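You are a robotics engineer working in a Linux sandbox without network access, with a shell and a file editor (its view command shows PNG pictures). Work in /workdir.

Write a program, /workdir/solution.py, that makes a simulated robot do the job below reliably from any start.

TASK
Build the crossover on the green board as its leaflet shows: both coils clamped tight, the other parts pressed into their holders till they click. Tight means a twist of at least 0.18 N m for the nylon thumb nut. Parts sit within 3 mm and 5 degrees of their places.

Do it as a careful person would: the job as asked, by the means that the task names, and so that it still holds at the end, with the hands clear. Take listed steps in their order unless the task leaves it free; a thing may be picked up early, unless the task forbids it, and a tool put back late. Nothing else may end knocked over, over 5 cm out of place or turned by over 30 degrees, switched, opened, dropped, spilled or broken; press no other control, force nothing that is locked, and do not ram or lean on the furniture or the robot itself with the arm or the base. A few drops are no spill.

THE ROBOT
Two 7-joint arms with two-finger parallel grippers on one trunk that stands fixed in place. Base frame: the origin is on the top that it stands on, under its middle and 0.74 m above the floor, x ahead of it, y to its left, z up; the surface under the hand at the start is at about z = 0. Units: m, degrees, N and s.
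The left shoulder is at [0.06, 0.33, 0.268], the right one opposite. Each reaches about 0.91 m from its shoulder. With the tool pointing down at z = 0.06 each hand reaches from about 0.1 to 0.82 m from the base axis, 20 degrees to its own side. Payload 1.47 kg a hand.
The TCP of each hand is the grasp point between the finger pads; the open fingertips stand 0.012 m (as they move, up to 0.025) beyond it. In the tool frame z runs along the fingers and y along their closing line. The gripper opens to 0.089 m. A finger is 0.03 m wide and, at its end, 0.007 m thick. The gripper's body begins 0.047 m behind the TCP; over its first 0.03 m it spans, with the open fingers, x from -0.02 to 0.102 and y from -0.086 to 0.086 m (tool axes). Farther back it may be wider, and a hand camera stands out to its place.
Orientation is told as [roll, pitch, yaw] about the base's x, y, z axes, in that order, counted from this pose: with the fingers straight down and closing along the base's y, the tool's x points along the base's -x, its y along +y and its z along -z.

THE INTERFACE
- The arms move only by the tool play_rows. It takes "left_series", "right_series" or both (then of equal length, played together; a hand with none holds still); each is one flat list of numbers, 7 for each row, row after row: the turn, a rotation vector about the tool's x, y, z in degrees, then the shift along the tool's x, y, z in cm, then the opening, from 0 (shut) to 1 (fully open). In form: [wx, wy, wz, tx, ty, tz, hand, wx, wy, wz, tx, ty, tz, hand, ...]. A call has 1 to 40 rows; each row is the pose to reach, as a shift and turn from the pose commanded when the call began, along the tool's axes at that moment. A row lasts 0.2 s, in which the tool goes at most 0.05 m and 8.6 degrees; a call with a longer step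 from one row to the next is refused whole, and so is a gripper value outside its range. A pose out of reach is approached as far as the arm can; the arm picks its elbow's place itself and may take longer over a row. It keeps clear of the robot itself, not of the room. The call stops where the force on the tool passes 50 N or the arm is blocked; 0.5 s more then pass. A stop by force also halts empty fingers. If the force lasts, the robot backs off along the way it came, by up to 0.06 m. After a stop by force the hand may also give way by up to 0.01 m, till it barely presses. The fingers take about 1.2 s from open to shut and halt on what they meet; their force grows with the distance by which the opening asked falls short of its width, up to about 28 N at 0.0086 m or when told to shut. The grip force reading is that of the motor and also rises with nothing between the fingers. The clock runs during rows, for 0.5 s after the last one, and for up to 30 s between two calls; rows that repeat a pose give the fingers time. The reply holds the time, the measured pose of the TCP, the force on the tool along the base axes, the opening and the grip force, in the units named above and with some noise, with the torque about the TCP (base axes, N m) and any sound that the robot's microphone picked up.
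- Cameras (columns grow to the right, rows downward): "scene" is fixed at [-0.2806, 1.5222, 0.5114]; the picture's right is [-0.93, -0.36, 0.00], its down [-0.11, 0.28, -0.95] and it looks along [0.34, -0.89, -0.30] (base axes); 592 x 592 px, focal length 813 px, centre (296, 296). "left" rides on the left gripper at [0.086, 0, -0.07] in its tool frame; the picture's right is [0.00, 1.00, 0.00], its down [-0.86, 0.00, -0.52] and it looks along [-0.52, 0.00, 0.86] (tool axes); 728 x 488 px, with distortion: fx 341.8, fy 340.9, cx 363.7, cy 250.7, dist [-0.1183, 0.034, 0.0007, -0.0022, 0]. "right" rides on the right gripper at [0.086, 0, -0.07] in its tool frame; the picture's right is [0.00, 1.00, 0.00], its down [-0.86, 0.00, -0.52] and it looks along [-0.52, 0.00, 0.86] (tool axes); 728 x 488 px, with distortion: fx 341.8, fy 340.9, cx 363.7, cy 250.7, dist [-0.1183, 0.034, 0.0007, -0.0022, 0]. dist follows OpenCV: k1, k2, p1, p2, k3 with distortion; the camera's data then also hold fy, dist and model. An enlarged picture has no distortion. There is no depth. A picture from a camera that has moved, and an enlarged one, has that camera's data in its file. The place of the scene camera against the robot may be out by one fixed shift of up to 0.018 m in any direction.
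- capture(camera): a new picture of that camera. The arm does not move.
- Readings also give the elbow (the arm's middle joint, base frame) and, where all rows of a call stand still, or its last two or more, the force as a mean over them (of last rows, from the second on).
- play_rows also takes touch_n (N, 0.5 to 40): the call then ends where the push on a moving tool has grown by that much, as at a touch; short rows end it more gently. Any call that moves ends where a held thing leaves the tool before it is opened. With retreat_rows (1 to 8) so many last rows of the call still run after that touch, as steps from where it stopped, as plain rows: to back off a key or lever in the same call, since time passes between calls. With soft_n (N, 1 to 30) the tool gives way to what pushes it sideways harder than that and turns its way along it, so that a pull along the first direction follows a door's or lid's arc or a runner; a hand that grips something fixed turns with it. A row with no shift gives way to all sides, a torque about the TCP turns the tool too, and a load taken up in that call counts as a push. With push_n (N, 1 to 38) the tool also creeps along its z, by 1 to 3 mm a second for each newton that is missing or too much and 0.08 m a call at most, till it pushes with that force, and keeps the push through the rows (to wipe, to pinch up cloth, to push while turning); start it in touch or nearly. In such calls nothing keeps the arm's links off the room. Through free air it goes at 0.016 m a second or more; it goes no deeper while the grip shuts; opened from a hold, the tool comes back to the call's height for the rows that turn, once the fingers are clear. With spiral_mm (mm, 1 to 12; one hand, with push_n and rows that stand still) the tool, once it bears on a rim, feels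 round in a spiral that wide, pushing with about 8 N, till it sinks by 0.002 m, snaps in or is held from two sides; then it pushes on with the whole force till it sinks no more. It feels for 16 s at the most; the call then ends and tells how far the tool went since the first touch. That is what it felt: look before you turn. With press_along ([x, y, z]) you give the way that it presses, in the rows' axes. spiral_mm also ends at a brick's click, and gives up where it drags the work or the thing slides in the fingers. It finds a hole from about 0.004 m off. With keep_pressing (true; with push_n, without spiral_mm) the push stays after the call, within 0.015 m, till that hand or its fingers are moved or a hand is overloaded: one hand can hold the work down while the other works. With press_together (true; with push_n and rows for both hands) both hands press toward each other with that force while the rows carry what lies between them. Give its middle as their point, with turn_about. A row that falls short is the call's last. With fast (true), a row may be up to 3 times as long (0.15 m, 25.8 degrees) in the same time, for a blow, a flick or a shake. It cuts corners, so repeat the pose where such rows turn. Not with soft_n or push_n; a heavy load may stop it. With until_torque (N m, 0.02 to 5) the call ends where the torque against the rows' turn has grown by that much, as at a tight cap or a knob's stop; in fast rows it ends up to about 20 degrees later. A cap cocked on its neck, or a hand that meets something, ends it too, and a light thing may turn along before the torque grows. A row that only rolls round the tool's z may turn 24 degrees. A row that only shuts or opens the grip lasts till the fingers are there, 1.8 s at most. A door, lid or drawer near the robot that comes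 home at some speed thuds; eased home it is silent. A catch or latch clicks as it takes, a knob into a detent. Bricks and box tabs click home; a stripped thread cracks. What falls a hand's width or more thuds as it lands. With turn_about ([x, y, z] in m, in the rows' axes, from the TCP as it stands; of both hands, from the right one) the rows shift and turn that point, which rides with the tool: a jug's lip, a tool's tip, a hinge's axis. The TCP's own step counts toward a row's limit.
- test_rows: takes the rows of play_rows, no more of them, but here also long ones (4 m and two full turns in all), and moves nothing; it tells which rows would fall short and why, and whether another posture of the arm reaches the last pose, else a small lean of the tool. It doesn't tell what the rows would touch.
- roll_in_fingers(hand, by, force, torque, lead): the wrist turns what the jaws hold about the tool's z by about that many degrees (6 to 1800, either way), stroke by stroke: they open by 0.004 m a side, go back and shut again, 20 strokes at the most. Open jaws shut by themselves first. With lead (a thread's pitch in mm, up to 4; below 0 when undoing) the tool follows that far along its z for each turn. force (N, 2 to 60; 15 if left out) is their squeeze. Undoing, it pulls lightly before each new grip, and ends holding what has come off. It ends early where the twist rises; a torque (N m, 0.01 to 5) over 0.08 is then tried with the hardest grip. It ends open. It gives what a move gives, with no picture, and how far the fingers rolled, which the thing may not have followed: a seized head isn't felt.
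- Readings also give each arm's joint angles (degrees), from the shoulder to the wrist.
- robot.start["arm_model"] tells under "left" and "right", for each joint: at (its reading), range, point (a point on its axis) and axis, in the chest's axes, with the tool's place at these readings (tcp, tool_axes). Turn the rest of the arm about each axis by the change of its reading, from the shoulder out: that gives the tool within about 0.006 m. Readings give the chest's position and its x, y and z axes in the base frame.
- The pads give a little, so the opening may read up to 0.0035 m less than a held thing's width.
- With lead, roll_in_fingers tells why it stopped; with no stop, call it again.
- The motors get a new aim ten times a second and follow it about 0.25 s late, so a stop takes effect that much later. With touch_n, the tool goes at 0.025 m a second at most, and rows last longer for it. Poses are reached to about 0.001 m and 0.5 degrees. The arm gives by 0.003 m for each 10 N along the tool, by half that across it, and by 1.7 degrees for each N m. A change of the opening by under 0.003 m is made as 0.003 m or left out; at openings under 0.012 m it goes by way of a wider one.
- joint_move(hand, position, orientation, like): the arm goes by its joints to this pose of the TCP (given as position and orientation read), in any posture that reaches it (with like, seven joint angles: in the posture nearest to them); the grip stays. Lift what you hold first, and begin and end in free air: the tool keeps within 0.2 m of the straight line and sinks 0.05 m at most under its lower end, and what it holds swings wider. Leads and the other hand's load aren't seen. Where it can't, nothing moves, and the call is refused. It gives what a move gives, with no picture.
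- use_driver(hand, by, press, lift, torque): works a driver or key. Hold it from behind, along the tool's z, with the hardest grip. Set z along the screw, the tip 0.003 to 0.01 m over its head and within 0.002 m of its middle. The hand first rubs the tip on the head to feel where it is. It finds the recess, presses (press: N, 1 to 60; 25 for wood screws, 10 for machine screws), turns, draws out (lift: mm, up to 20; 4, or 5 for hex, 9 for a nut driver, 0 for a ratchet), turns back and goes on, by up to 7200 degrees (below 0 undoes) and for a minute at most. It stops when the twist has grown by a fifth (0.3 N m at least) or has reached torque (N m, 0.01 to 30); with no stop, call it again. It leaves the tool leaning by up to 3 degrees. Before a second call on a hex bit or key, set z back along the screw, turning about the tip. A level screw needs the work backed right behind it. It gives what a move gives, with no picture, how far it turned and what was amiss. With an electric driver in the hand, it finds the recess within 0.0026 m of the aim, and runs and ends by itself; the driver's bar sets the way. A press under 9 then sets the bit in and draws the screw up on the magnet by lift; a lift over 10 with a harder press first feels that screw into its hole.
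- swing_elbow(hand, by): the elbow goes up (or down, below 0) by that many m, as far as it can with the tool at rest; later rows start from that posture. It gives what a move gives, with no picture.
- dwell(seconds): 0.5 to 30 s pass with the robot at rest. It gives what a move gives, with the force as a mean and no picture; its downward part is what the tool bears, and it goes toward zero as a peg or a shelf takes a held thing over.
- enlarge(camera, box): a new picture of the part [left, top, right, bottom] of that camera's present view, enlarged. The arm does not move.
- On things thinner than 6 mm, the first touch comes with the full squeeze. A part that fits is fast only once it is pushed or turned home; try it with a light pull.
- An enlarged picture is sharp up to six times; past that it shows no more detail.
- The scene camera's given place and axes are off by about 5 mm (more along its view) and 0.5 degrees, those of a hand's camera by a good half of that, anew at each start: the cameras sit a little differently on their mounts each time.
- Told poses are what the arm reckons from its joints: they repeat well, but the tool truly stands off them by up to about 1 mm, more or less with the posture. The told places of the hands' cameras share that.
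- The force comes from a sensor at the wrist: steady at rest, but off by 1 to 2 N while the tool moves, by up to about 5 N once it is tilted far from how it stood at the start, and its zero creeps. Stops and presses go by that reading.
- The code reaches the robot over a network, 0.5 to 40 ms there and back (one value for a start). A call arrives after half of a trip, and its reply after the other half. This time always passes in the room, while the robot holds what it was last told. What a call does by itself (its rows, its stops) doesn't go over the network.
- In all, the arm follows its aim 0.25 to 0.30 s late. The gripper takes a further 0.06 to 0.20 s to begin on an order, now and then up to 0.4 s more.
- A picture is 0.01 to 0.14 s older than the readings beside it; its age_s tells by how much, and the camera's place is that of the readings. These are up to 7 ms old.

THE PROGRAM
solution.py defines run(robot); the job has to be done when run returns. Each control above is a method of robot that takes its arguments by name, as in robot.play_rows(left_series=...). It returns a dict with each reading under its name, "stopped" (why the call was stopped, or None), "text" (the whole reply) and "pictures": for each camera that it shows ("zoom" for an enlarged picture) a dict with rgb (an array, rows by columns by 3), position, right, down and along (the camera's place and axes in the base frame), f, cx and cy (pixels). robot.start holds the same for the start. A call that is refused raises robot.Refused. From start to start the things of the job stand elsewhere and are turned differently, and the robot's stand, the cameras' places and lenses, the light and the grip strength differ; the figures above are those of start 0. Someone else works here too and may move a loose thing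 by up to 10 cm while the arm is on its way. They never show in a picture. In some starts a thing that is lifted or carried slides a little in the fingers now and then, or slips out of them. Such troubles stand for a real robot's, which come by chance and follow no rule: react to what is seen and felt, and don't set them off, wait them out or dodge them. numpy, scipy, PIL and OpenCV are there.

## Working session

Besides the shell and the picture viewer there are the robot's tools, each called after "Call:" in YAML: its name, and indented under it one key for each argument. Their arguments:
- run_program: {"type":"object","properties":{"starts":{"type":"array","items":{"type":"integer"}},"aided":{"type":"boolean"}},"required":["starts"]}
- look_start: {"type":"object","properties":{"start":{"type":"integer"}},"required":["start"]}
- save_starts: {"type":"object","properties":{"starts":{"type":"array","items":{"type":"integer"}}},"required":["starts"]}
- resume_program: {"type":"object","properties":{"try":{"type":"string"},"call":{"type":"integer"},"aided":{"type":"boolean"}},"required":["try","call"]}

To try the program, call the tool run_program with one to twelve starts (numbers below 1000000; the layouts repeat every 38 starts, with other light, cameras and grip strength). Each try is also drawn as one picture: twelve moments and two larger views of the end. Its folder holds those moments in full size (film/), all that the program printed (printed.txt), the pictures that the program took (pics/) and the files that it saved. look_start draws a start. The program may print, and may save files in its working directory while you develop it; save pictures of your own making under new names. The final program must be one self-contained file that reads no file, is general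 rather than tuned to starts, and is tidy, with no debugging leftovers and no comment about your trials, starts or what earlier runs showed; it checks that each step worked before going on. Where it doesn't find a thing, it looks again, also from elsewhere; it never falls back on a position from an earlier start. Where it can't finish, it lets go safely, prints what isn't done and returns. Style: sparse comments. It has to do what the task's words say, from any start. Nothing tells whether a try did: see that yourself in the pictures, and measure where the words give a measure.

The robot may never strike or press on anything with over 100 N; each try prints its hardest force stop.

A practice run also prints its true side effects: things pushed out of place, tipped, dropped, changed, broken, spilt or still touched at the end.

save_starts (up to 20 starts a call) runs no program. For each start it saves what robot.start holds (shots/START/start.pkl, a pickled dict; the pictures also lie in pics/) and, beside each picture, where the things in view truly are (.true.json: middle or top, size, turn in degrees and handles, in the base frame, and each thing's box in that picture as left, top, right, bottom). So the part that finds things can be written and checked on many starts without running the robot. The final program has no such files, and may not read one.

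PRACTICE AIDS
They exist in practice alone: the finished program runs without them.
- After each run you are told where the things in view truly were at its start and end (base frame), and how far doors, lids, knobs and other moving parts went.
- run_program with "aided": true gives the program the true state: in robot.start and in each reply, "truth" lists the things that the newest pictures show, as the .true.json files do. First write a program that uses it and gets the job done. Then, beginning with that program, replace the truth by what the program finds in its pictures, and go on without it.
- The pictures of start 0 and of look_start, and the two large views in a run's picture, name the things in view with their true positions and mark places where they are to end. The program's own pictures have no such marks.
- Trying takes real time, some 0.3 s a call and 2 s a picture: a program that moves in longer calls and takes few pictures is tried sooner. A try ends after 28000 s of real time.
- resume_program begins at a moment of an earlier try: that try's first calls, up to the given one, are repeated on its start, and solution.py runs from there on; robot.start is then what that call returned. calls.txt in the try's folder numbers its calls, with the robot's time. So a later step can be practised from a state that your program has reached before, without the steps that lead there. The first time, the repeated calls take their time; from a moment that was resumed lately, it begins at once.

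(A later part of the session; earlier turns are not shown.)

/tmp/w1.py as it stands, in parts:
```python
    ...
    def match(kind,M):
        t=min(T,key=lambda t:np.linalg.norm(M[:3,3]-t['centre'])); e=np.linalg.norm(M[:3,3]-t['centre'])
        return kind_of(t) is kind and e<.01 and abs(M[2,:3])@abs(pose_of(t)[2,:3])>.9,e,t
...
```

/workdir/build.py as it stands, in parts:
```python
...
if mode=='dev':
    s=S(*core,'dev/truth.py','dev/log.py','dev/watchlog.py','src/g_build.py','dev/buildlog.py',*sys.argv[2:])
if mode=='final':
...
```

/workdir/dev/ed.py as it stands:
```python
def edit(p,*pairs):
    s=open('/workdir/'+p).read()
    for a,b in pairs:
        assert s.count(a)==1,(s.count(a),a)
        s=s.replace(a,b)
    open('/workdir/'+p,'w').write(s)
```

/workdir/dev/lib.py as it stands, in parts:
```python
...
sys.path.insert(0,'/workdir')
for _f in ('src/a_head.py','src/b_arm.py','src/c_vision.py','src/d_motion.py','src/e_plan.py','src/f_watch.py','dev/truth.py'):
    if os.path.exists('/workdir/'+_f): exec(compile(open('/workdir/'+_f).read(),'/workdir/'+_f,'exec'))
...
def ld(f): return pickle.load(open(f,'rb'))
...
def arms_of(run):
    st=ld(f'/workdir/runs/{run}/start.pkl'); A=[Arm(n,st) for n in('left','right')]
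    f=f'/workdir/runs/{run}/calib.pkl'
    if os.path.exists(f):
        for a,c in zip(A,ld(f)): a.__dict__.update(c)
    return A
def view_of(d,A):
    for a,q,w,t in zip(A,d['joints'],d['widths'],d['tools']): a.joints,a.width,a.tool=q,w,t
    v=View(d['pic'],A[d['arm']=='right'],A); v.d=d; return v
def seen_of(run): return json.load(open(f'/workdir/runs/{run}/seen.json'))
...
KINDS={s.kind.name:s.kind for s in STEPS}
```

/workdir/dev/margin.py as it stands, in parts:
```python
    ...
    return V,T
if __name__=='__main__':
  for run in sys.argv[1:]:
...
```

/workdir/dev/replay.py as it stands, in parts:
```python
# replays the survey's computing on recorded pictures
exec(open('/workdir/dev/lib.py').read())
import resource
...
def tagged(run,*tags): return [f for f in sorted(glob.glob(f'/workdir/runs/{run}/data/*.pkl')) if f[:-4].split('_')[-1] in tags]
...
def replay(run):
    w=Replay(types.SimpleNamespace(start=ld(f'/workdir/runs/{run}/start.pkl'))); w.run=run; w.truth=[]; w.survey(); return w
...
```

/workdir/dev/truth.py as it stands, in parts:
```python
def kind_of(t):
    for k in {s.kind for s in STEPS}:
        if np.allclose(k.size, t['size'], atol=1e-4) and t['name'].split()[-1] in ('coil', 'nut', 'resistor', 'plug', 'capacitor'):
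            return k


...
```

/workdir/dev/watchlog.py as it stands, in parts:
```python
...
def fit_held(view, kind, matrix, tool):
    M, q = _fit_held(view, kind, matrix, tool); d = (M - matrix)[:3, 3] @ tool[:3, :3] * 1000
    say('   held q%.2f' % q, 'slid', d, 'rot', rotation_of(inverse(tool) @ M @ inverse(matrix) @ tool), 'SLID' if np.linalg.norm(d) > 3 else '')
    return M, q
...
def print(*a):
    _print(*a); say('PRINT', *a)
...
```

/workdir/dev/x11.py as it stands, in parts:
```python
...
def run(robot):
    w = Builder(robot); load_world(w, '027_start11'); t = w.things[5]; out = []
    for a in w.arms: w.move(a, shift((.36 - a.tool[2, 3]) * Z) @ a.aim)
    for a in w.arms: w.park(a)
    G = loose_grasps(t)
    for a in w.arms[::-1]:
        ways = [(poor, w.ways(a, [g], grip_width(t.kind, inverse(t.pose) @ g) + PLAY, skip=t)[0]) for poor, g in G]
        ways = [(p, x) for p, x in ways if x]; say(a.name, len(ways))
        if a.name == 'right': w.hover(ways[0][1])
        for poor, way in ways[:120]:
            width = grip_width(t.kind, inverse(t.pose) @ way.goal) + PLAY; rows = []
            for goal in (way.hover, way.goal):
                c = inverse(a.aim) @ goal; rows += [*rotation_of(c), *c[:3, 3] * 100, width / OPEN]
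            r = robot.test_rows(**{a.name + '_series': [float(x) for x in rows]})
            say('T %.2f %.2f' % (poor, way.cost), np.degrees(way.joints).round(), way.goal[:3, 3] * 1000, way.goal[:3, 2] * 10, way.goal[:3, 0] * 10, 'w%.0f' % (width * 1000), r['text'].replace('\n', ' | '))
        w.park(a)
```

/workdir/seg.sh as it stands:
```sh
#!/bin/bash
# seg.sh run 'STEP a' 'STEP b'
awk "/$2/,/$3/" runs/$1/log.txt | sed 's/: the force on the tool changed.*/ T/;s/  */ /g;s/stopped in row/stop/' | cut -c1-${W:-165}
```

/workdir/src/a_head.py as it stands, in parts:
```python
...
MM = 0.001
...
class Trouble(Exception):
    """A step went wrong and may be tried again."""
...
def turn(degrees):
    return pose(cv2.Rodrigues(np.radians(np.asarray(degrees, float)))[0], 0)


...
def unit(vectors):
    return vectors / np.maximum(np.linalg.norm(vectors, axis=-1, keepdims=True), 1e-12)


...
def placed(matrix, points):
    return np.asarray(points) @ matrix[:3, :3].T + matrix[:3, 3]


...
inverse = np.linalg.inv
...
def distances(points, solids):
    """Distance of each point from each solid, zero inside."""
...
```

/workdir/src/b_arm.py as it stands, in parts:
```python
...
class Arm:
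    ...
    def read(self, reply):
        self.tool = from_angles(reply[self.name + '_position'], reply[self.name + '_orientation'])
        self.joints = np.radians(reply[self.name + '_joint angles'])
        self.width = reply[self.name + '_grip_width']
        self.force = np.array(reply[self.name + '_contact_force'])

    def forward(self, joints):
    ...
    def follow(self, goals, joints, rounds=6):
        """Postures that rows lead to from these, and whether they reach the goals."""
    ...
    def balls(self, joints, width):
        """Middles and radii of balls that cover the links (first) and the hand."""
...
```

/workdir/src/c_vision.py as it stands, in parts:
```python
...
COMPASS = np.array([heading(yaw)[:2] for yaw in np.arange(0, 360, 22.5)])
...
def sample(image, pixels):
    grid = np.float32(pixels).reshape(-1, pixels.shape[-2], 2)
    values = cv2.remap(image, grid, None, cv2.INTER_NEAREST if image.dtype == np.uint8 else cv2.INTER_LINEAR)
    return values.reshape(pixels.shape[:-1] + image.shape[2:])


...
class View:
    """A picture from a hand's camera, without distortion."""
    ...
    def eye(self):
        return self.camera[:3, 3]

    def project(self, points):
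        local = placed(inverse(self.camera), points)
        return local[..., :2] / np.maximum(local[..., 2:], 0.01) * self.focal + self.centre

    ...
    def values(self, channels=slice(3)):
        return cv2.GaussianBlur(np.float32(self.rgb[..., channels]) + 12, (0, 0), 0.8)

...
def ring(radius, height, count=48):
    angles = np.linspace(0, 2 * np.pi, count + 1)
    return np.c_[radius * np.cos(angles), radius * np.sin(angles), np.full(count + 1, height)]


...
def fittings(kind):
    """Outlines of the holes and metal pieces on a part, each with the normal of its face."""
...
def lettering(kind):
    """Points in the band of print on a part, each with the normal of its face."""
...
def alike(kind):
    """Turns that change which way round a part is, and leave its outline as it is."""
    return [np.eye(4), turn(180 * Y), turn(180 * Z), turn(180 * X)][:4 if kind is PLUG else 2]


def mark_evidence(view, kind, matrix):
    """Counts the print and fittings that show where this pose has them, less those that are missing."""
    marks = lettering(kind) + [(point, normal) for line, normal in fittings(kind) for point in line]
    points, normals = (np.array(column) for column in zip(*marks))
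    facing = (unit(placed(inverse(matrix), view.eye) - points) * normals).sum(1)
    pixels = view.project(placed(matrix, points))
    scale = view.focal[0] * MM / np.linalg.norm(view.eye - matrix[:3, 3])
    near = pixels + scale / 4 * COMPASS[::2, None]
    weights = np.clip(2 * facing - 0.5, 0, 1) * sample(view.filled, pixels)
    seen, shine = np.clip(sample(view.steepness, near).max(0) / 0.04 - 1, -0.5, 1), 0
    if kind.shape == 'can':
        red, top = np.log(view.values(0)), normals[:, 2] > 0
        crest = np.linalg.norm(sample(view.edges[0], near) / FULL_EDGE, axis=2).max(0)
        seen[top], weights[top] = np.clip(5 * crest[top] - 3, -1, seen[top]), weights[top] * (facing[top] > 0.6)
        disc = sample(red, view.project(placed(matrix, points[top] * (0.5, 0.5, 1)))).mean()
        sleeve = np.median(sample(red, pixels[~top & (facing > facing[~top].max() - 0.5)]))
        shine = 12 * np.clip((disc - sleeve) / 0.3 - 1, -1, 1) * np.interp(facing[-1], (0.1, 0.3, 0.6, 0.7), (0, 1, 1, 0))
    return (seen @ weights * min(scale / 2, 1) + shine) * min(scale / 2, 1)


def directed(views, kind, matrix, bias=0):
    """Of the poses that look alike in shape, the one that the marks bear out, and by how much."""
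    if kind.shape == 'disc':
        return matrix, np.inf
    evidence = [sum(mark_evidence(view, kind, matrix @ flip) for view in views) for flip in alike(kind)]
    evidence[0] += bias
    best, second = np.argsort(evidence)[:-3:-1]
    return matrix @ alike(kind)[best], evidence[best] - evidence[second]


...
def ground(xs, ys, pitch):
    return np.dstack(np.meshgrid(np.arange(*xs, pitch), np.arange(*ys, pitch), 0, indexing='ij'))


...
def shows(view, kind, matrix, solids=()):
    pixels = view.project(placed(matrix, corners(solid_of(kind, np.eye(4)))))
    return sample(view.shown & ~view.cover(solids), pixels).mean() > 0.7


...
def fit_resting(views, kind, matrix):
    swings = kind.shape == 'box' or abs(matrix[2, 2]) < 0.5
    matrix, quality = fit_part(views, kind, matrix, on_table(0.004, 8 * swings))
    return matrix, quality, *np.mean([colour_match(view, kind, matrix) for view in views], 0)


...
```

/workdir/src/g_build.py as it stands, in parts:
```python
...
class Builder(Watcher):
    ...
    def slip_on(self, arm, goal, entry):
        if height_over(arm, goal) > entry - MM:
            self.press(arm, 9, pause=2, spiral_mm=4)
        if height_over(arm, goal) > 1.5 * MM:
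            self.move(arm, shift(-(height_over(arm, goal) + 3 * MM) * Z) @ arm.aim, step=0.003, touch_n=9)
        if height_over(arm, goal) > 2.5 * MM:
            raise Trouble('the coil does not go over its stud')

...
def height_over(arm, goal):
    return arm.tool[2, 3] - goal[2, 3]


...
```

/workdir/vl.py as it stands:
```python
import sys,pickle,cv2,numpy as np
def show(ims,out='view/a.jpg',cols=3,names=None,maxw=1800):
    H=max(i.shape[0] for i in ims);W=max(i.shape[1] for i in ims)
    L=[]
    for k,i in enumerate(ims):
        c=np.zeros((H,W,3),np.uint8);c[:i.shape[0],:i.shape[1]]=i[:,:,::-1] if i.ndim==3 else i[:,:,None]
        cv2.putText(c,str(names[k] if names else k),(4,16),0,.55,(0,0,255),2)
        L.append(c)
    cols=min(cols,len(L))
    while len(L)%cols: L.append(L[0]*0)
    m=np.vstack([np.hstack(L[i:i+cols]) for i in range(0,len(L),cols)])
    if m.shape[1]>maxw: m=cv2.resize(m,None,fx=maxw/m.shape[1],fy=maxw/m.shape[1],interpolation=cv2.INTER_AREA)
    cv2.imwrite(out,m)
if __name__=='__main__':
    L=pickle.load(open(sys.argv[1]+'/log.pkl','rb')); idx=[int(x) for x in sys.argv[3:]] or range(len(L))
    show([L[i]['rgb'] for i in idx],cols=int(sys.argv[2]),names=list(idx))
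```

View /workdir/view/a.jpg

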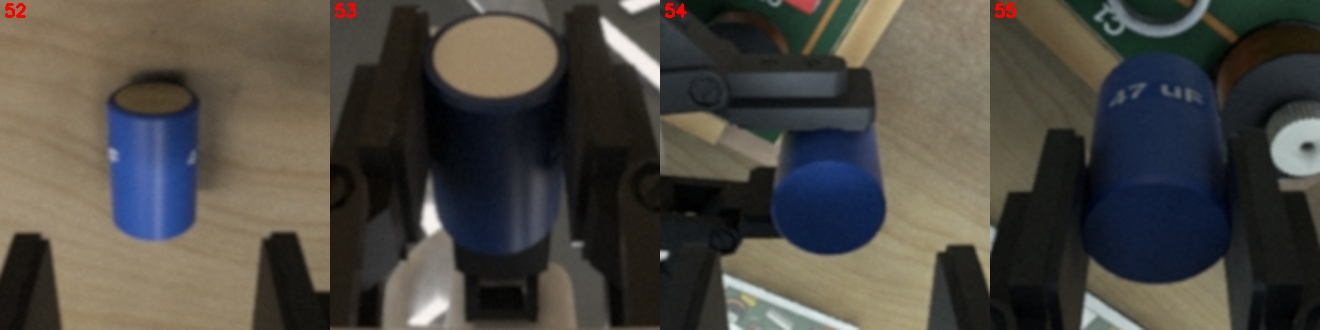

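```bash
cd /workdir && cat > dev/cans.py <<'E'
exec(open('/workdir/dev/replay.py').read().split("if __name__")[0])
def can_data(tags):
    for run in sorted(os.path.basename(r) for r in glob.glob('/workdir/runs/0*') if os.path.exists(r+'/calib.pkl') and int(os.path.basename(r)[:3])>=25):
        A=arms_of(run)
        for f in tagged(run,*tags):
            if int(os.path.basename(f)[:3])<45: continue
            d=ld(f); kind=KINDS[d['kind']]
            if kind.shape!='can': continue
            for a,m in zip(A,d['mounts']): a.mount=m
            t=min([x for x in d['truth'] if kind_of(x) is kind],key=lambda x:np.linalg.norm(d['guess'][:3,3]-x['centre']),default=None)
            yield run,os.path.basename(f)[:3],kind,d,A,t
E
cat > /tmp/t2.py <<'E'
exec(open('/workdir/dev/cans.py').read())
crops=[]
for run,n,kind,d,A,t in can_data(['offer']):
    if not t: continue
    v=view_of(d,A); M=d['guess'].copy(); M[:3,3]=t['centre']
    if t['tilt']>90: M=M@turn(180*Y)
    giver=d['holds'][d['arm']=='right'] is not None
    e=[mark_evidence(v,kind,M@f) for f in alike(kind)]
    end=placed(M,(0,0,kind.size[2]/2*np.sign(placed(inverse(M),v.eye)[2]))); silver=placed(inverse(M),v.eye)[2]>0
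    c=cv2.resize(cv2.getRectSubPix(v.rgb,(100,100),tuple(v.project(end))),(72,72),interpolation=cv2.INTER_AREA)
    cv2.putText(c,'%.0f'%(e[0]-e[1]),(1,10),0,.4,(255,0,0),1); crops.append(((kind.name,giver,silver),c))
    if t['tilt']>90: print(run,n,kind.name,giver,np.round(e),abs(unit(v.eye-end)@M[:3,2]))
crops.sort(key=lambda p:p[0]); ims=[c for _,c in crops]
while len(ims)%20: ims.append(ims[0]*0)
cv2.imwrite('/workdir/view/a.jpg',np.vstack([np.hstack(ims[i:i+20]) for i in range(0,len(ims),20)])[:,:,::-1])
E
python3 /tmp/t2.py
```

```text
026_start18 066 black capacitor True [24.  5.] 0.6667367024744746
026_start18 067 black capacitor False [  2. -25.] 0.8308429938454939
029_start35 059 blue capacitor True [17.  4.] 0.6578039711470233
029_start35 060 blue capacitor False [  2. -25.] 0.8318127193018562
032_start83 053 blue capacitor True [15. -0.] 0.6539128226469884
032_start83 054 blue capacitor False [  2. -25.] 0.8247714861806826
```

View /workdir/view/a.jpg

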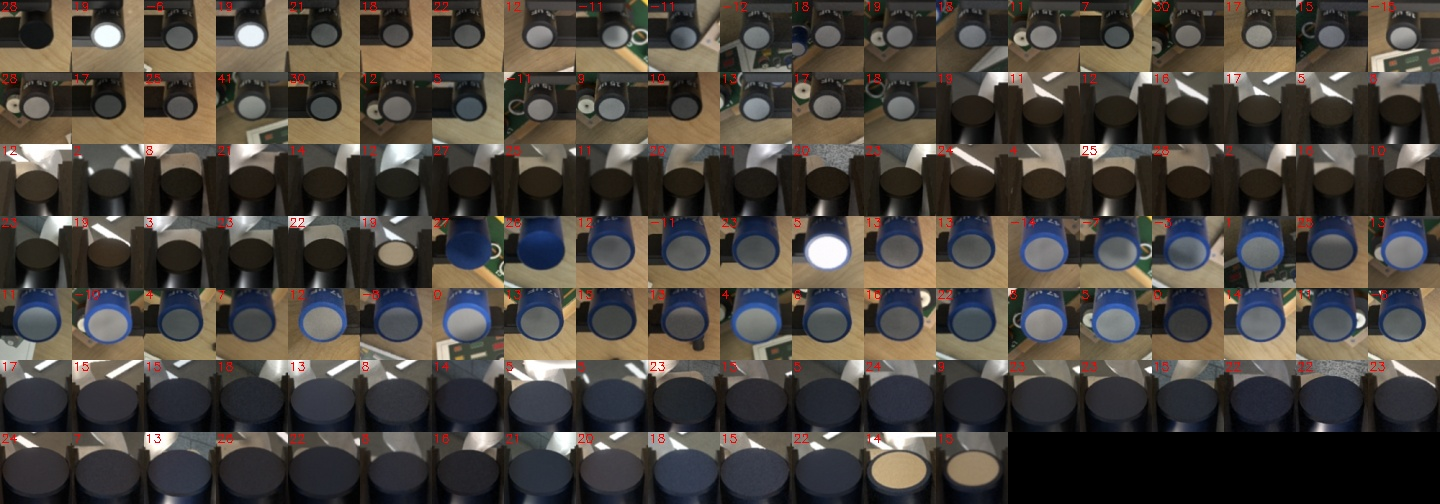

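```bash
cd /workdir && cat > /tmp/t3.py <<'E'
exec(open('/workdir/dev/cans.py').read())
out=[]
for run,n,kind,d,A,t in can_data(['offer','seat','sight']):
    if not t: continue
    v=view_of(d,A); M=d['guess'].copy()
    if d['tag']=='sight':
        if np.linalg.norm(M[:3,3]-t['centre'])>.012: continue
        M=fit_resting([v],kind,M)[0]
    elif d['tag']=='offer' and d['holds'][d['arm']=='right'] is None: M[:3,3]=t['centre']
    else: M=fit_held(v,kind,M,v.tool)[0]
    p=d['pic']; out.append(dict(run=run,n=n,kind=kind.name,tag=d['tag'],M=M,t=t,giver=d['holds'][d['arm']=='right'] is not None,cam=v.camera,focal=v.focal,centre=v.centre-np.int32(v.project(M[:3,3])).clip(150,None)+150,
      rgb=v.rgb[max(int(v.project(M[:3,3])[1])-150,0):,max(int(v.project(M[:3,3])[0])-150,0):][:300,:300].copy(),table=A[d['arm']=='right'].table_chroma))
pickle.dump(out,open('/workdir/dev/cans.pkl','wb')); print(len(out))
E
python3 /tmp/t3.py
cat > /tmp/t4.py <<'E'
exec(open('/workdir/dev/lib.py').read())
D=ld('/workdir/dev/cans.pkl')
def mk(d):
    v=View.__new__(View); v.tool=d['cam']; v.arm=types.SimpleNamespace(mount=np.eye(4),table_chroma=d['table']); v.rgb=d['rgb']; v.focal=d['focal']; v.centre=d['centre']; v.filled=np.ones(v.rgb.shape[:2],np.uint8); return v
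def feats(v,kind,M):
    R,h=kind.size[0]/2,kind.size[2]/2; red=np.log(v.values(0)); eye=placed(inverse(M),v.eye)
    facing=unit(eye-h*Z)[2]
    px=lambda pts:v.project(placed(M,pts))
    scale=v.focal[0]*MM/np.linalg.norm(eye)
    sh=ground((-2.5,2.6),(-2.5,2.6),.5).reshape(-1,1,3)[...,:2]*scale
    step=sample(red,px(ring(R-.0035,h,24))+sh)-sample(red,px(ring(R-.0016,h,24))+sh)
    F2=np.percentile(step,25,axis=1).max()
    disc=np.median(sample(red,px(ring(R*.4,h,24))))
    nrm=ring(1,0,40); nrm=nrm[nrm@unit(eye*(1,1,0))>.3]
    sl=np.concatenate([sample(red,px(nrm*R+z*Z)) for z in(h-.004,h-.007)])
    return facing,F2,disc-np.percentile(sl,25),disc-np.median(sl),disc
if __name__=='__main__':
  crops=[]
  for d in D:
    v=mk(d); kind=KINDS[d['kind']]; M=d['M']
    if placed(inverse(M),v.eye)[2]<0: M=M@turn(180*Y)
    f=feats(v,kind,M); d['f']=f
    if d['tag']=='sight':
        c=cv2.resize(cv2.getRectSubPix(v.rgb,(72,60),tuple(v.project(placed(M,kind.size[2]/2*Z)))),(72,60))
        c=np.vstack([c,np.zeros((22,72,3),np.uint8)]); cv2.putText(c,'%.2f %.2f'%f[:2],(0,69),0,.36,(255,255,0),1); cv2.putText(c,'%.2f %.2f'%f[2:4],(0,80),0,.36,(255,255,0),1); crops.append(((kind.name,f[2]),c))
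  import collections; G=collections.defaultdict(list)
  for d in D:
    if d['tag']!='sight':
        silver=(d['t']['tilt']<90)==(d['cam'][2,3]>d['M'][2,3]); G[d['kind'],d['tag'],d['giver'],bool(silver)].append(d['f'])
  for k in sorted(G): a=np.array(G[k]); print(k,len(a),' '.join('%.2f..%.2f'%(x.min(),x.max()) for x in a.T))
  crops.sort(key=lambda p:p[0]); ims=[c for _,c in crops]
  while len(ims)%20: ims.append(ims[0]*0)
  cv2.imwrite('/workdir/view/a.png',np.vstack([np.hstack(ims[i:i+20]) for i in range(0,len(ims),20)])[:,:,::-1])
E
python3 /tmp/t4.py
```

```text
312
('black capacitor', 'offer', False, False) 1 0.83..0.83 -0.03..-0.03 0.12..0.12 -0.37..-0.37 3.44..3.44
('black capacitor', 'offer', False, True) 32 0.81..0.84 0.54..0.91 0.87..1.98 0.54..1.67 4.27..5.54
('black capacitor', 'offer', True, False) 32 0.65..0.71 0.02..0.07 0.87..1.23 0.65..1.04 3.71..4.26
('black capacitor', 'offer', True, True) 1 0.67..0.67 1.05..1.05 2.35..2.35 2.11..2.11 5.14..5.14
('black capacitor', 'seat', True, True) 32 0.67..0.72 0.71..1.20 0.66..2.05 0.52..1.94 4.22..5.58
('blue capacitor', 'offer', False, False) 2 0.82..0.83 -0.09..-0.02 -0.18..0.15 -0.46..-0.31 3.34..3.51
('blue capacitor', 'offer', False, True) 32 0.81..0.84 0.46..0.76 0.73..1.85 0.40..1.51 4.20..5.58
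('blue capacitor', 'offer', True, False) 32 0.64..0.70 0.01..0.05 0.92..1.36 0.60..1.10 3.83..4.37
('blue capacitor', 'offer', True, True) 2 0.66..0.66 0.78..0.83 2.31..2.31 2.15..2.15 5.09..5.31
('blue capacitor', 'seat', True, False) 2 0.68..0.76 0.01..0.03 0.32..0.89 -0.11..0.25 3.33..3.70
('blue capacitor', 'seat', True, True) 32 0.65..0.70 0.51..1.00 0.82..2.28 0.40..1.83 4.33..5.49
```

View /workdir/view/a.png

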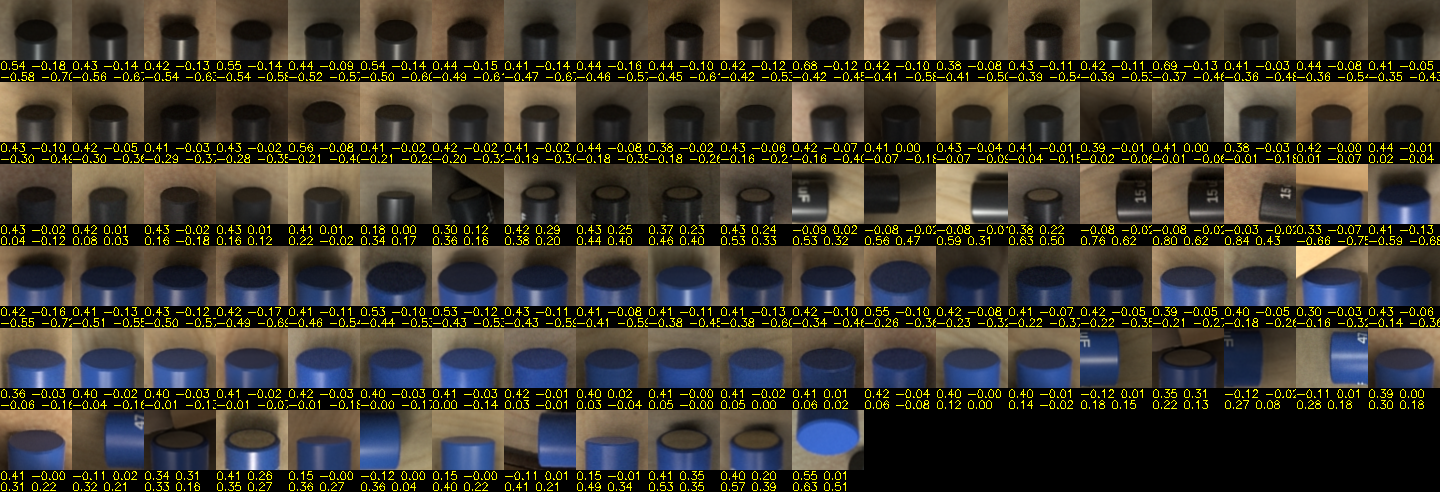

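```bash
cd /workdir && cat > /tmp/e2.py <<'E'
import sys; sys.path.insert(0,'/workdir')
from dev.ed import edit
s=open('src/c_vision.py').read()
a,b=s.index('def mark_evidence'),s.index('def directed')
s=s[:a]+'''def silver_evidence(view, kind, matrix, scale):
    """Whether the top of a can steps down in brightness all round, as at the edge of its silver end."""
    radius, top = kind.size[0] / 2, kind.size[2] / 2
    facing, red = unit(placed(inverse(matrix), view.eye) - top * Z)[2], np.log(view.values(0))
    slips = scale * ground((-2.5, 2.6), (-2.5, 2.6), 0.5).reshape(-1, 1, 3)[..., :2]
    inner, outer = (sample(red, view.project(placed(matrix, ring(radius - inset, top, 24))) + slips)
                    for inset in (0.0035, 0.0016))
    step = np.percentile(inner - outer, 25, axis=1).max()
    enough = 0.4 * (max(facing, 0.3) * min(scale / 2, 1)) ** 2
    return 30 * np.clip(step / enough - 1, -1, 1) * np.interp(facing, (0.2, 0.35), (0, 1))


def mark_evidence(view, kind, matrix):
    """Counts the print and fittings that show where this pose has them, less those that are missing."""
    lines = fittings(kind) if kind.shape == 'box' else []
    marks = lettering(kind) + [(point, normal) for line, normal in lines for point in line]
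    points, normals = (np.array(column) for column in zip(*marks))
    facing = (unit(placed(inverse(matrix), view.eye) - points) * normals).sum(1)
    pixels = view.project(placed(matrix, points))
    scale = view.focal[0] * MM / np.linalg.norm(view.eye - matrix[:3, 3])
    seen = np.clip(sample(view.steepness, pixels + scale / 4 * COMPASS[::2, None]).max(0) / 0.04 - 1, -0.5, 1)
    evidence = seen @ (np.clip(2 * facing - 0.5, 0, 1) * sample(view.filled, pixels))
    if kind.shape == 'can':
        evidence = evidence / 2 + silver_evidence(view, kind, matrix, scale)
    return evidence * min(scale / 2, 1) ** 2


'''+s[b:]
open('src/c_vision.py','w').write(s)
E
python3 /tmp/e2.py
cat > /tmp/t5.py <<'E'
exec(open('/tmp/t4.py').read().split("if __name__")[0])
exec(open('/workdir/dev/replay.py').read().split("import resource")[1].split("if __name__")[0])
import collections; G=collections.defaultdict(list); label={}
for d in D:
    v=mk(d); kind=KINDS[d['kind']]; M=d['M']
    e=mark_evidence(v,kind,M)-mark_evidence(v,kind,M@turn(180*Y))
    if d['tag']!='sight': G[d['tag'],d['giver']].append(e*(1 if d['t']['tilt']<90 else -1))
    else:
        G['sight',abs(unit(v.eye-M[:3,3])@M[:3,2])>.4].append(abs(e))
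        if abs(e)>20: label.setdefault((d['run'],d['kind']),M if e>0 else M@turn(180*Y))
for k in G: print(k,len(G[k]),np.round(sorted(G[k])[:12]))
res=[]
for run in sorted({k[0] for k in label})[::2]:
    A=arms_of(run); V=[view_of(ld(f),A) for f in tagged(run,'survey')]
    for (r,k),M in label.items():
        kind=KINDS[k]
        if r!=run or min(np.linalg.norm(M[:3,3]-t['centre']) for t in seen_of(run))>.003: continue
        vs=sorted((v for v in V if shows(v,kind,M)),key=lambda v:np.linalg.norm(v.eye-M[:3,3]))[:4]
        F=M@turn(180*Y); sc=lambda v:v.focal[0]*MM/np.linalg.norm(v.eye-M[:3,3])
        res.append((sum(mark_evidence(v,kind,M)-mark_evidence(v,kind,F) for v in vs),sum((silver_evidence(v,kind,M,sc(v))-silver_evidence(v,kind,F,sc(v)))*min(sc(v)/2,1)**2 for v in vs)))
res=np.array(res); print(np.sort(res[:,0]).round(),np.sort(res[:,1]).round(),np.sort(res[:,0]-res[:,1]).round(1),sep='\n')
E
python3 /tmp/t5.py
```

```text
('sight', np.True_) 95 [14. 19. 20. 21. 22. 22. 22. 22. 22. 22. 22. 23.]
('offer', True) 67 [18. 19. 19. 19. 20. 20. 20. 21. 21. 21. 21. 21.]
('offer', False) 67 [25. 27. 27. 28. 29. 30. 30. 30. 30. 30. 30. 30.]
('seat', True) 66 [22. 30. 31. 34. 36. 36. 36. 36. 36. 36. 36. 36.]
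('sight', np.False_) 17 [1. 1. 1. 1. 2. 2. 3. 3. 3. 3. 3. 4.]
[-7. -0.  1.  2.  2.  3.  4.  4.  4.  4.  5.  6.  7.  7.  7.  8.  8.  8.  9.  9.  9. 10. 10. 12.]
[-7. -1. -0.  1.  1.  2.  3.  3.  4.  4.  4.  6.  6.  6.  7.  7.  7.  7.  7.  7.  8.  9.  9. 10.]
[0.2 0.2 0.3 0.4 0.5 0.5 0.6 0.6 0.6 0.6 0.6 0.7 0.7 0.8 0.9 1.  1.1 1.1 1.1 1.1 1.3 1.4 1.5 3.1]
```

```bash
cd /workdir && python3 - <<'E'
from dev.ed import edit
edit('src/g_build.py',("if height_over(arm, goal) > 2.5 * MM:\n            raise Trouble('the coil","if height_over(arm, goal) > entry / 4:\n            raise Trouble('the coil"))
E
W=230 ./seg.sh 032_start86 'STEP L2 thumb' 'STEP R1' | grep -v -E "pic|play_ . \[" | head -50 | cut -c1-210
```

```text
STEP L2 thumb nut cpu 32
 334.2 joint l [239.7 540.1 400.5] F [0.1 0.2 0.3] w38.1 g0 [-50, -37, 0, 121, 0, 96, -60] 
 336.5 joint r [ 544.1 -384.9 417.8] F [-0.4 -0.7 0.1] w88.8 g0 [7, -31, -18, 139, 79, 26, -66] 
 339.0 joint r [ 219.9 -284.3 112.4] F [ 0. -0.6 -0.3] w88.8 g0 [65, -26, -37, 158, 159, -45, -73] 
 accept thumb nut merit 0.76 sure inf err [-0.4 0.1 0. ] dz0 dy0 tilt 0/0 
 345.7 play_ r {'touch_n': 5} [ 220.6 -283.8 27.4] F [-0.1 -0.7 -0.2] w39.7 g0 
PRINT L2: the fingers did not close on the thumb nut
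 350.6 joint r [ 220.9 -284.2 112.1] F [-0.3 -0.5 -0.4] w40.0 g0 [67, -26, -38, 158, 158, -45, -73] 
 accept thumb nut merit 0.71 sure inf err [-0.6 0.5 0. ] dz0 dy0 tilt 0/0 MOVED 72
 355.9 joint r [ 412.3 -164.5 197.2] F [-0.3 -0.5 -0.3] w40.0 g0 [39, -32, -18, 164, 82, 17, -32] 
 358.1 joint r [ 173.1 -283.9 113.3] F [ 0. -0.4 -0.3] w40.0 g0 [14, -39, 0, 169, 5, 78, 8] 
 accept thumb nut merit 0.58 sure inf err [-0.7 0.7 0. ] dz0 dy0 tilt 0/0 
 TESTROWS [ 152.6 -285. 30.9] right hand would fall short: row 3, 4, 5 (row 3: the arm would meet the robot's body; short by 0.018 m and 0.0 degrees; no clear posture reaches the last pose from here)
 NODESCENT [ True] [6.3] [3.6] [ 15. -25. 0. 178. 7. 54. 6.]
 362.3 joint r [ 173. -280.1 112.9] F [-0.2 -0.6 -0.3] w40.0 g0 [18, -38, 0, 169, 3, 77, 5] 
 accept thumb nut merit 0.57 sure inf err [-0.3 0.5 0. ] dz0 dy0 tilt 0/0 
 TESTROWS [ 152.9 -284.6 30.9] right hand would fall short: row 3, 4, 5 (row 3: the arm would meet the robot's body; short by 0.003 m and 0.0 degrees; another posture of the arm reaches the last pose)
 NODESCENT [ True] [6.4] [3.6] [ 19. -24. 0. 178. 5. 54. 4.]
 366.9 joint r [ 174. -287.4 113.5] F [ 0.3 -0.9 -0.3] w40.0 g0 [-10, -42, 20, 169, 17, 80, -1] 
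 accept thumb nut merit 0.61 sure inf err [-0.3 0.4 0. ] dz0 dy0 tilt 0/0 
 TESTROWS [ 153. -285.9 30.9] right hand would fall short: row 2, 3, 4, 5 (row 2: the arm would meet the robot's body; short by 0.013 m and 0.0 degrees; no clear posture reaches the last pose from here)
 NODESCENT [ True] [4.] [3.6] [ -8. -27. 26. 178. 23. 57. -1.]
 371.9 joint r [ 165.9 -267.8 113.4] F [ 0. -0.8 0. ] w40.0 g0 [36, -39, 1, 169, -3, 77, -7] 
 accept thumb nut merit 0.65 sure inf err [-0.6 0.5 -0. ] dz0 dy0 tilt 0/0 
 TESTROWS [ 151.4 -282.4 30.9] right hand would fall short: row 4, 5 (row 4: the arm would meet the robot's body; short by 0.011 m and 0.0 degrees; another posture of the arm reaches the last pose)
 NODESCENT [ True] [2.5] [3.6] [ 35. -24. 1. 178. -5. 54. -6.]
 375.9 joint r [ 162.7 -265.4 113.4] F [ 0. -0.6 0.1] w40.0 g0 [41, -40, 1, 170, -5, 78, -10] 
 accept thumb nut merit 0.67 sure inf err [-0.5 0.4 -0. ] dz0 dy0 tilt 0/0 
 TESTROWS [ 151. -282.1 30.9] right hand would fall short: row 3, 4, 5 (row 3: the arm would meet the robot's body; short by 0.007 m and 0.0 degrees; no clear posture reaches the last pose from here; it does wi
 NODESCENT [ True] [4.8] [3.6] [ 39. -25. 1. 178. -7. 54. -8.]
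 381.9 joint r [ 177.3 -288. 113.3] F [-0.1 -0.7 -0.2] w40.0 g0 [8, -39, 0, 169, 6, 77, 11] 
 accept thumb nut merit 0.62 sure inf err [-0.5 0.7 0. ] dz0 dy0 tilt 0/0 
 TESTROWS [ 156.7 -286.2 30.9] right hand would fall short: row 3, 4, 5 (row 3: the arm would meet the robot's body; short by 0.018 m and 0.0 degrees; no clear posture reaches the last pose from here)
 NODESCENT [ True] [7.] [3.6] [ 11. -25. -0. 178. 9. 54. 9.]
 387.6 joint r [ 176.2 -291.2 113. ] F [ 0. -0.4 -0.3] w40.0 g0 [-14, -42, 20, 170, 18, 80, 2] 
 accept thumb nut merit 0.65 sure inf err [-0.7 0.6 0. ] dz0 dy0 tilt 0/0 
 TESTROWS [ 156.4 -287.2 30.9] right hand would fall short: row 2, 3, 4, 5 (row 2: the arm would meet the robot's body; short by 0.012 m and 0.0 degrees; no clear posture reaches the last pose from here)
 NODESCENT [ True] [5.2] [3.6] [-11. -27. 25. 178. 25. 57. 1.]
PRINT L2: the thumb nut is not where it can be taken
 393.3 joint r [ 159.9 -263.7 113.1] F [-0.4 -1. -0.4] w40.0 g0 [63, -42, -18, 170, -16, 80, -2] 
 accept thumb nut merit 0.68 sure inf err [-0.5 0.5 -0. ] dz0 dy0 tilt 0/0 
 TESTROWS [ 150.5 -281.7 30.9] right hand would fall short: row 2, 3, 4, 5 (row 2: the arm would meet the robot's body; short by 0.004 m and 0.0 degrees; no clear posture reaches the last pose from here)
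 NODESCENT [ True] [2.6] [3.6] [ 61. -27. -22. 179. -23. 57. -1.]
 399.3 joint r [ 177.6 -283.7 113. ] F [-0.1 -0.6 -0.1] w40.0 g0 [14, -38, 0, 168, 4, 77, 7] 
 accept thumb nut merit 0.59 sure inf err [-0.3 0.9 0. ] dz0 dy0 tilt 0/0 
 TESTROWS [ 156.9 -284.5 30.9] right hand would fall short: row 4, 5 (row 4: the arm would meet the robot's body; short by 0.016 m and 0.0 degrees; another posture of the arm reaches the last pose)
 NODESCENT [ True] [8.7] [3.6] [ 15. -23. 0. 177. 7. 54. 6.]
 405.0 joint r [ 168.9 -280.4 113.3] F [ 0. -0.6 -0.1] w40.0 g0 [18, -39, 0, 169, 3, 78, 5] 
 accept thumb nut merit 0.58 sure inf err [-0.7 0.6 0. ] dz0 dy0 tilt 0/0 
 TESTROWS [ 148.6 -285.3 30.9] right hand would fall short: row 3, 4, 5 (row 3: the arm would meet the robot's body; short by 0.019 m and 0.0 degrees; no clear posture reaches the last pose from here)
```

```bash
cd /workdir && grep -B5 -A1 PRINT runs/032_start93/log.txt | sed 's/: the force on the tool changed.*/ T/;s/  */ /g' | cut -c1-150
```

```text
 155.3 play_ r [ 270.9 -435.6 112.7] F [-0.3 0.3 0.2] w25.5 g28 
 158.1 joint r [335. 1. 161.2] F [0. 0.1 0.5] w25.3 g28 [46, -2, 4, 131, 0, 51, -40] 
 pic 25 seat
 held q0.35 slid [-0.1 0.2 -4.1] rot [0. 0. 0.] SLID
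 inhand thumb nut err [-0.2 0.1 -0.1] dz0 dy0 tilt 0/0 board [-0.3 -0.8]
PRINT L1: the thumb nut has slid in the fingers
 pic 26 held
--
 405.0 play_ l [ 15.2 130.8 112.4] F [ 0.2 -0.1 0.5] w25.3 g27 
 408.0 joint l [ 341.8 -168.8 152.2] F [0.1 0.5 0.4] w25.3 g28 [59, 24, 2, 98, 0, 58, 31] 
 pic 37 seat
 held q0.42 slid [-0.1 -0.1 -2.1] rot [0. 0. 0.] 
 inhand thumb nut err [ 0.8 -0.7 -0.3] dz0 dy0 tilt 0/0 board [2.7 0.2]
PRINT L2: the thumb nut has slid in the fingers
 pic 38 held
--
 accept green resistor merit 1.08 sure 44 err [0. 0.6 0. ] dz1 dy0 tilt 90/90 
 666.2 play_ r [ 197.5 -344.4 111.8] F [0.2 0.2 0.5] w60.1 g0 
 669.6 play_ r {'touch_n': 5} [ 187.1 -331.4 47.7] F [0.4 0.4 0.7] w60.1 g0 right hand out of reach, approached as far as the arm can: row 14 (row 14:
 670.6 play_ r [ 187.2 -331.4 47.7] F [0.2 0.5 0.5] w68.0 g0 
 671.6 play_ r [ 197.3 -344.2 111.5] F [0.5 0.4 0.3] w68.0 g0 
PRINT R2: the hand met something on its way down
 674.3 joint r [ 201.2 -309.3 113.7] F [0.3 0.8 0.6] w68.0 g0 [20, -35, 1, 167, -8, 75, -15] 
--
 744.1 play_ l [207.8 158.9 111.8] F [0.4 0.4 0.2] w40.0 g0 
 748.3 play_ l {'touch_n': 5} [207.4 159.8 27. ] F [0.5 0.4 0.4] w40.0 g0 
 749.9 play_ l [207.4 159.8 27. ] F [0.6 0.4 0.3] w0.0 g22 
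 751.3 play_ l [207.4 159.8 27. ] F [0.6 0.4 0.2] w40.0 g0 
 752.5 play_ l [207.6 159.3 111.8] F [0.4 0.3 0.2] w40.0 g0 
PRINT IN: the fingers did not close on the plug
 753.5 joint l [207.7 159.3 111.7] F [0.3 0.2 0.3] w40.0 g0 [47, -43, 3, 173, 3, 51, 137] 
--
 pic 64 offer
 pic 65 offer
 held q0.60 slid [1.6 0.1 1. ] rot [0. 0. 0.] 
 held q0.61 slid [-0. 0. -1.4] rot [0. 0. 0.] 
 offer plug err [ 0.4 0.1 -0.7] dz0 dy0 tilt 0/0 sure 25
PRINT OUT: the plug has slid in the fingers
 pic 66 held
--
 956.2 play_ r {'touch_n': 5} [ 61.1 -120.5 25.7] F [0.1 0.2 0.4] w56.1 g0 
 958.2 play_ r [ 61. -120.7 25.6] F [0.2 0. 0.8] w42.0 g28 
 959.4 play_ r [ 61. -121.4 109.8] F [0.2 0.3 0.1] w42.0 g26 
 961.9 joint r [ 99.6 -142.5 116.4] F [0.2 0.3 0.7] w5.9 g2 [103, -67, -23, 180, -32, 66, -97] stopped (right hand): the held thing left the tool; the
 962.7 play_ r [ 99.7 -142.3 116.7] F [0.2 0.4 0.7] w0.0 g22 
PRINT C3: the red capacitor slipped out of the right hand
 SEARCH red capacitor [ 107.6 -138.9 103. ]
```

```bash
cd /workdir && cat > /tmp/t6.py <<'E'
exec(open('/workdir/dev/lib.py').read())
import re
num=lambda s:np.array([float(x) for x in re.findall(r'-?\d+\.?\d*',s)])
rows=[]
for f in sorted(glob.glob('/workdir/runs/02[5-9]*/log.txt')+glob.glob('/workdir/runs/03*/log.txt')):
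    run=f.split('/')[3]
    if not os.path.exists(f'/workdir/runs/{run}/start.pkl'): continue
    A=arms_of(run); q={}; L=open(f).read().split('\n')
    for i,l in enumerate(L):
        m=re.match(r'\s*[\d.]+ joint (.)\s+\[.*?\] F \[.*?\] w\S+ g\S+ (\[.*?\])',l)
        if m: q[m[1]]=np.radians(num(m[2])); last=m[1]; continue
        m=re.match(r"\s*[\d.]+ play_ (.) \{'touch_n': 5\} (\[.*?\]) F \[.*?\] w(\S+)",l); t=re.match(r'\s*TESTROWS (\[.*?\]).*?short by ([\d.]+)',l)
        if m and 'reach' not in l: a,p,short,w=m[1],num(m[2])/1000,0,float(m[3])/1000
        elif t and 'body' in l: a,p,short,w=last,num(t[1])/1000,float(t[2]),.04
        else: continue
        arm=A[a=='r']; G=arm.forward(q[a][None])[0]; G[0,:3,3]=p
        if np.linalg.norm((p-arm.base)[:2])>.17: continue
        j,_=arm.follow(G,q[a][None],12); mid,rad=arm.balls(j,w); mid=mid[0]
        g=distances(mid,arm.pedestal).min(1)-rad; up=(np.linalg.norm(mid[:,None]-mid[:5],axis=2)-rad[:,None]-rad[:5]).min(1)
        rows.append((short,run,np.linalg.norm((p-arm.base)[:2]),np.degrees(j[0]).round().astype(int).tolist(),g[8:13]*1000,g[13:].min()*1000,g[13:].argmin(),up[10:].min()*1000))
np.set_printoptions(precision=0)
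for r in sorted(rows,key=lambda r:(r[0]>0,min(r[4].min(),r[5]))):
    if r[0] or min(r[4].min(),r[5],r[7]-10)<20: print('%.0f'%(r[0]*1000),r[1][:3]+r[1][9:],'r%.0f'%(r[2]*1000),r[3],r[4],'hand %.0f'%r[5],r[6],'up %.0f'%r[7])
E
python3 /tmp/t6.py
```

```text
0 02930 r92 [-52, -37, -55, 178, -34, 63, 24] [185. 124.  96.  75.  40.] hand 4 0 up 38
0 03179 r96 [-109, -27, 21, 179, 10, 56, -9] [205. 138.  85.  46.  37.] hand 7 18 up 28
0 02618 r111 [67, -26, 3, 179, -11, 53, -12] [208. 139.  95.  61.  36.] hand 9 18 up 33
0 02731 r114 [-36, -24, -1, 178, -12, 53, -11] [209. 140.  99.  68.  42.] hand 11 0 up 40
0 02735 r168 [-85, -23, 24, 176, 12, 41, 165] [207. 140.  90.  56.  50.] hand 12 35 up 36
0 03288 r151 [154, -9, -56, 164, 161, -22, -66] [214. 157. 116. 103. 107.] hand 14 14 up 43
0 03127 r118 [-21, -22, 0, 177, 12, 52, 11] [210. 141.  83.  49.  46.] hand 14 0 up 44
0 02623 r116 [-74, -25, -2, 179, 15, 52, 15] [208. 139.  75.  37.  36.] hand 15 0 up 34
0 02625 r140 [37, -7, -23, 165, 172, -22, 141] [214. 156. 122. 107. 101.] hand 15 33 up 33
0 03286 r108 [21, -22, 0, 177, 3, 54, 3] [210. 142.  90.  58.  47.] hand 15 0 up 45
0 02621 r138 [106, -8, -25, 166, 170, -21, -125] [214. 154. 116.  99.  95.] hand 16 15 up 27
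0 02621 r111 [-52, -21, -1, 176, 5, 53, 6] [210. 142.  90.  58.  48.] hand 16 0 up 47
0 02930 r132 [29, -6, -1, 170, -29, 59, 169] [204. 141. 128. 112.  74.] hand 18 13 up 81
0 03288 r134 [125, -9, -26, 167, 168, -21, -165] [212. 152. 111.  93.  90.] hand 18 39 up 23
0 03284 r140 [36, -7, -23, 165, 173, -22, 150] [215. 156. 122. 107. 101.] hand 18 33 up 33
0 02911 r134 [16, -10, -30, 167, 168, -22, -142] [213. 153. 112.  95.  92.] hand 19 16 up 25
0 03284 r150 [108, -10, -51, 165, 159, -22, 96] [213. 156. 111.  95. 102.] hand 19 33 up 39
0 02911 r103 [116, -23, 4, 177, 1, 54, -2] [209. 140.  90.  57.  43.] hand 19 18 up 40
0 03286 r159 [127, -5, -53, 162, 168, -22, 64] [217. 162. 130. 119. 117.] hand 19 17 up 50
0 03179 r140 [78, -8, -27, 166, 171, -21, -133] [214. 155. 118. 102.  97.] hand 19 15 up 30
0 02711 r134 [16, -8, -30, 166, 169, -22, -143] [213. 154. 115.  99.  96.] hand 20 16 up 29
0 0279 r134 [156, -10, -38, 167, 163, -22, -162] [212. 152. 108.  90.  91.] hand 21 39 up 26
0 03178 r141 [69, -9, -29, 166, 169, -20, -146] [213. 153. 114.  98.  94.] hand 22 39 up 26
0 02934 r136 [22, -19, -57, 170, 141, -26, -133] [204. 143.  83.  57.  76.] hand 23 39 up 29
0 02932 r136 [45, -8, -30, 166, 169, -22, -162] [213. 154. 116. 100.  97.] hand 24 39 up 30
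4 03286 r103 [61, -27, -23, 178, -22, 57, -1] [205. 138.  99.  70.  40.] hand 3 18 up 37
14 03286 r99 [34, -27, -23, 179, -7, 55, 16] [204. 137.  86.  55.  37.] hand 3 0 up 34
13 03286 r103 [-8, -28, 25, 179, 24, 57, -2] [204. 137.  77.  35.  38.] hand 4 0 up 23
7 03286 r103 [39, -24, 1, 178, -7, 54, -8] [209. 140.  94.  62.  40.] hand 5 18 up 37
12 03286 r106 [-12, -26, 26, 178, 25, 57, 1] [205. 138.  78.  37.  41.] hand 5 0 up 26
19 03286 r99 [19, -25, 0, 178, 5, 55, 4] [209. 140.  85.  49.  39.] hand 5 0 up 36
18 03286 r103 [15, -24, 0, 178, 7, 54, 6] [209. 140.  84.  49.  41.] hand 6 0 up 38
18 03286 r106 [11, -25, 1, 178, 10, 54, 10] [209. 140.  81.  44.  38.] hand 7 0 up 35
5 03180 r138 [89, -8, -24, 166, 171, -21, 79] [213. 153. 116. 100.  95.] hand 8 33 up 27
11 03286 r103 [35, -25, 1, 178, -5, 54, -6] [209. 140.  92.  58.  39.] hand 8 18 up 35
3 03286 r104 [19, -24, 0, 177, 5, 54, 4] [210. 141.  87.  53.  43.] hand 9 0 up 40
16 03286 r107 [16, -24, 1, 178, 6, 54, 6] [209. 141.  85.  50.  41.] hand 11 0 up 38
17 03180 r141 [86, -7, -23, 166, 172, -21, 75] [213. 155. 119. 104.  98.] hand 11 33 up 30
5 03127 r117 [-25, -23, -2, 178, 15, 52, 14] [208. 139.  77.  40.  40.] hand 15 0 up 38
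17 03182 r153 [66, -9, -52, 164, 161, -23, 108] [215. 158. 117. 103. 107.] hand 21 33 up 44
18 03282 r153 [67, -9, -54, 163, 162, -23, 111] [215. 159. 119. 106. 109.] hand 21 33 up 45
14 03282 r153 [68, -9, -54, 164, 161, -23, 101] [215. 159. 118. 104. 109.] hand 22 33 up 45
```

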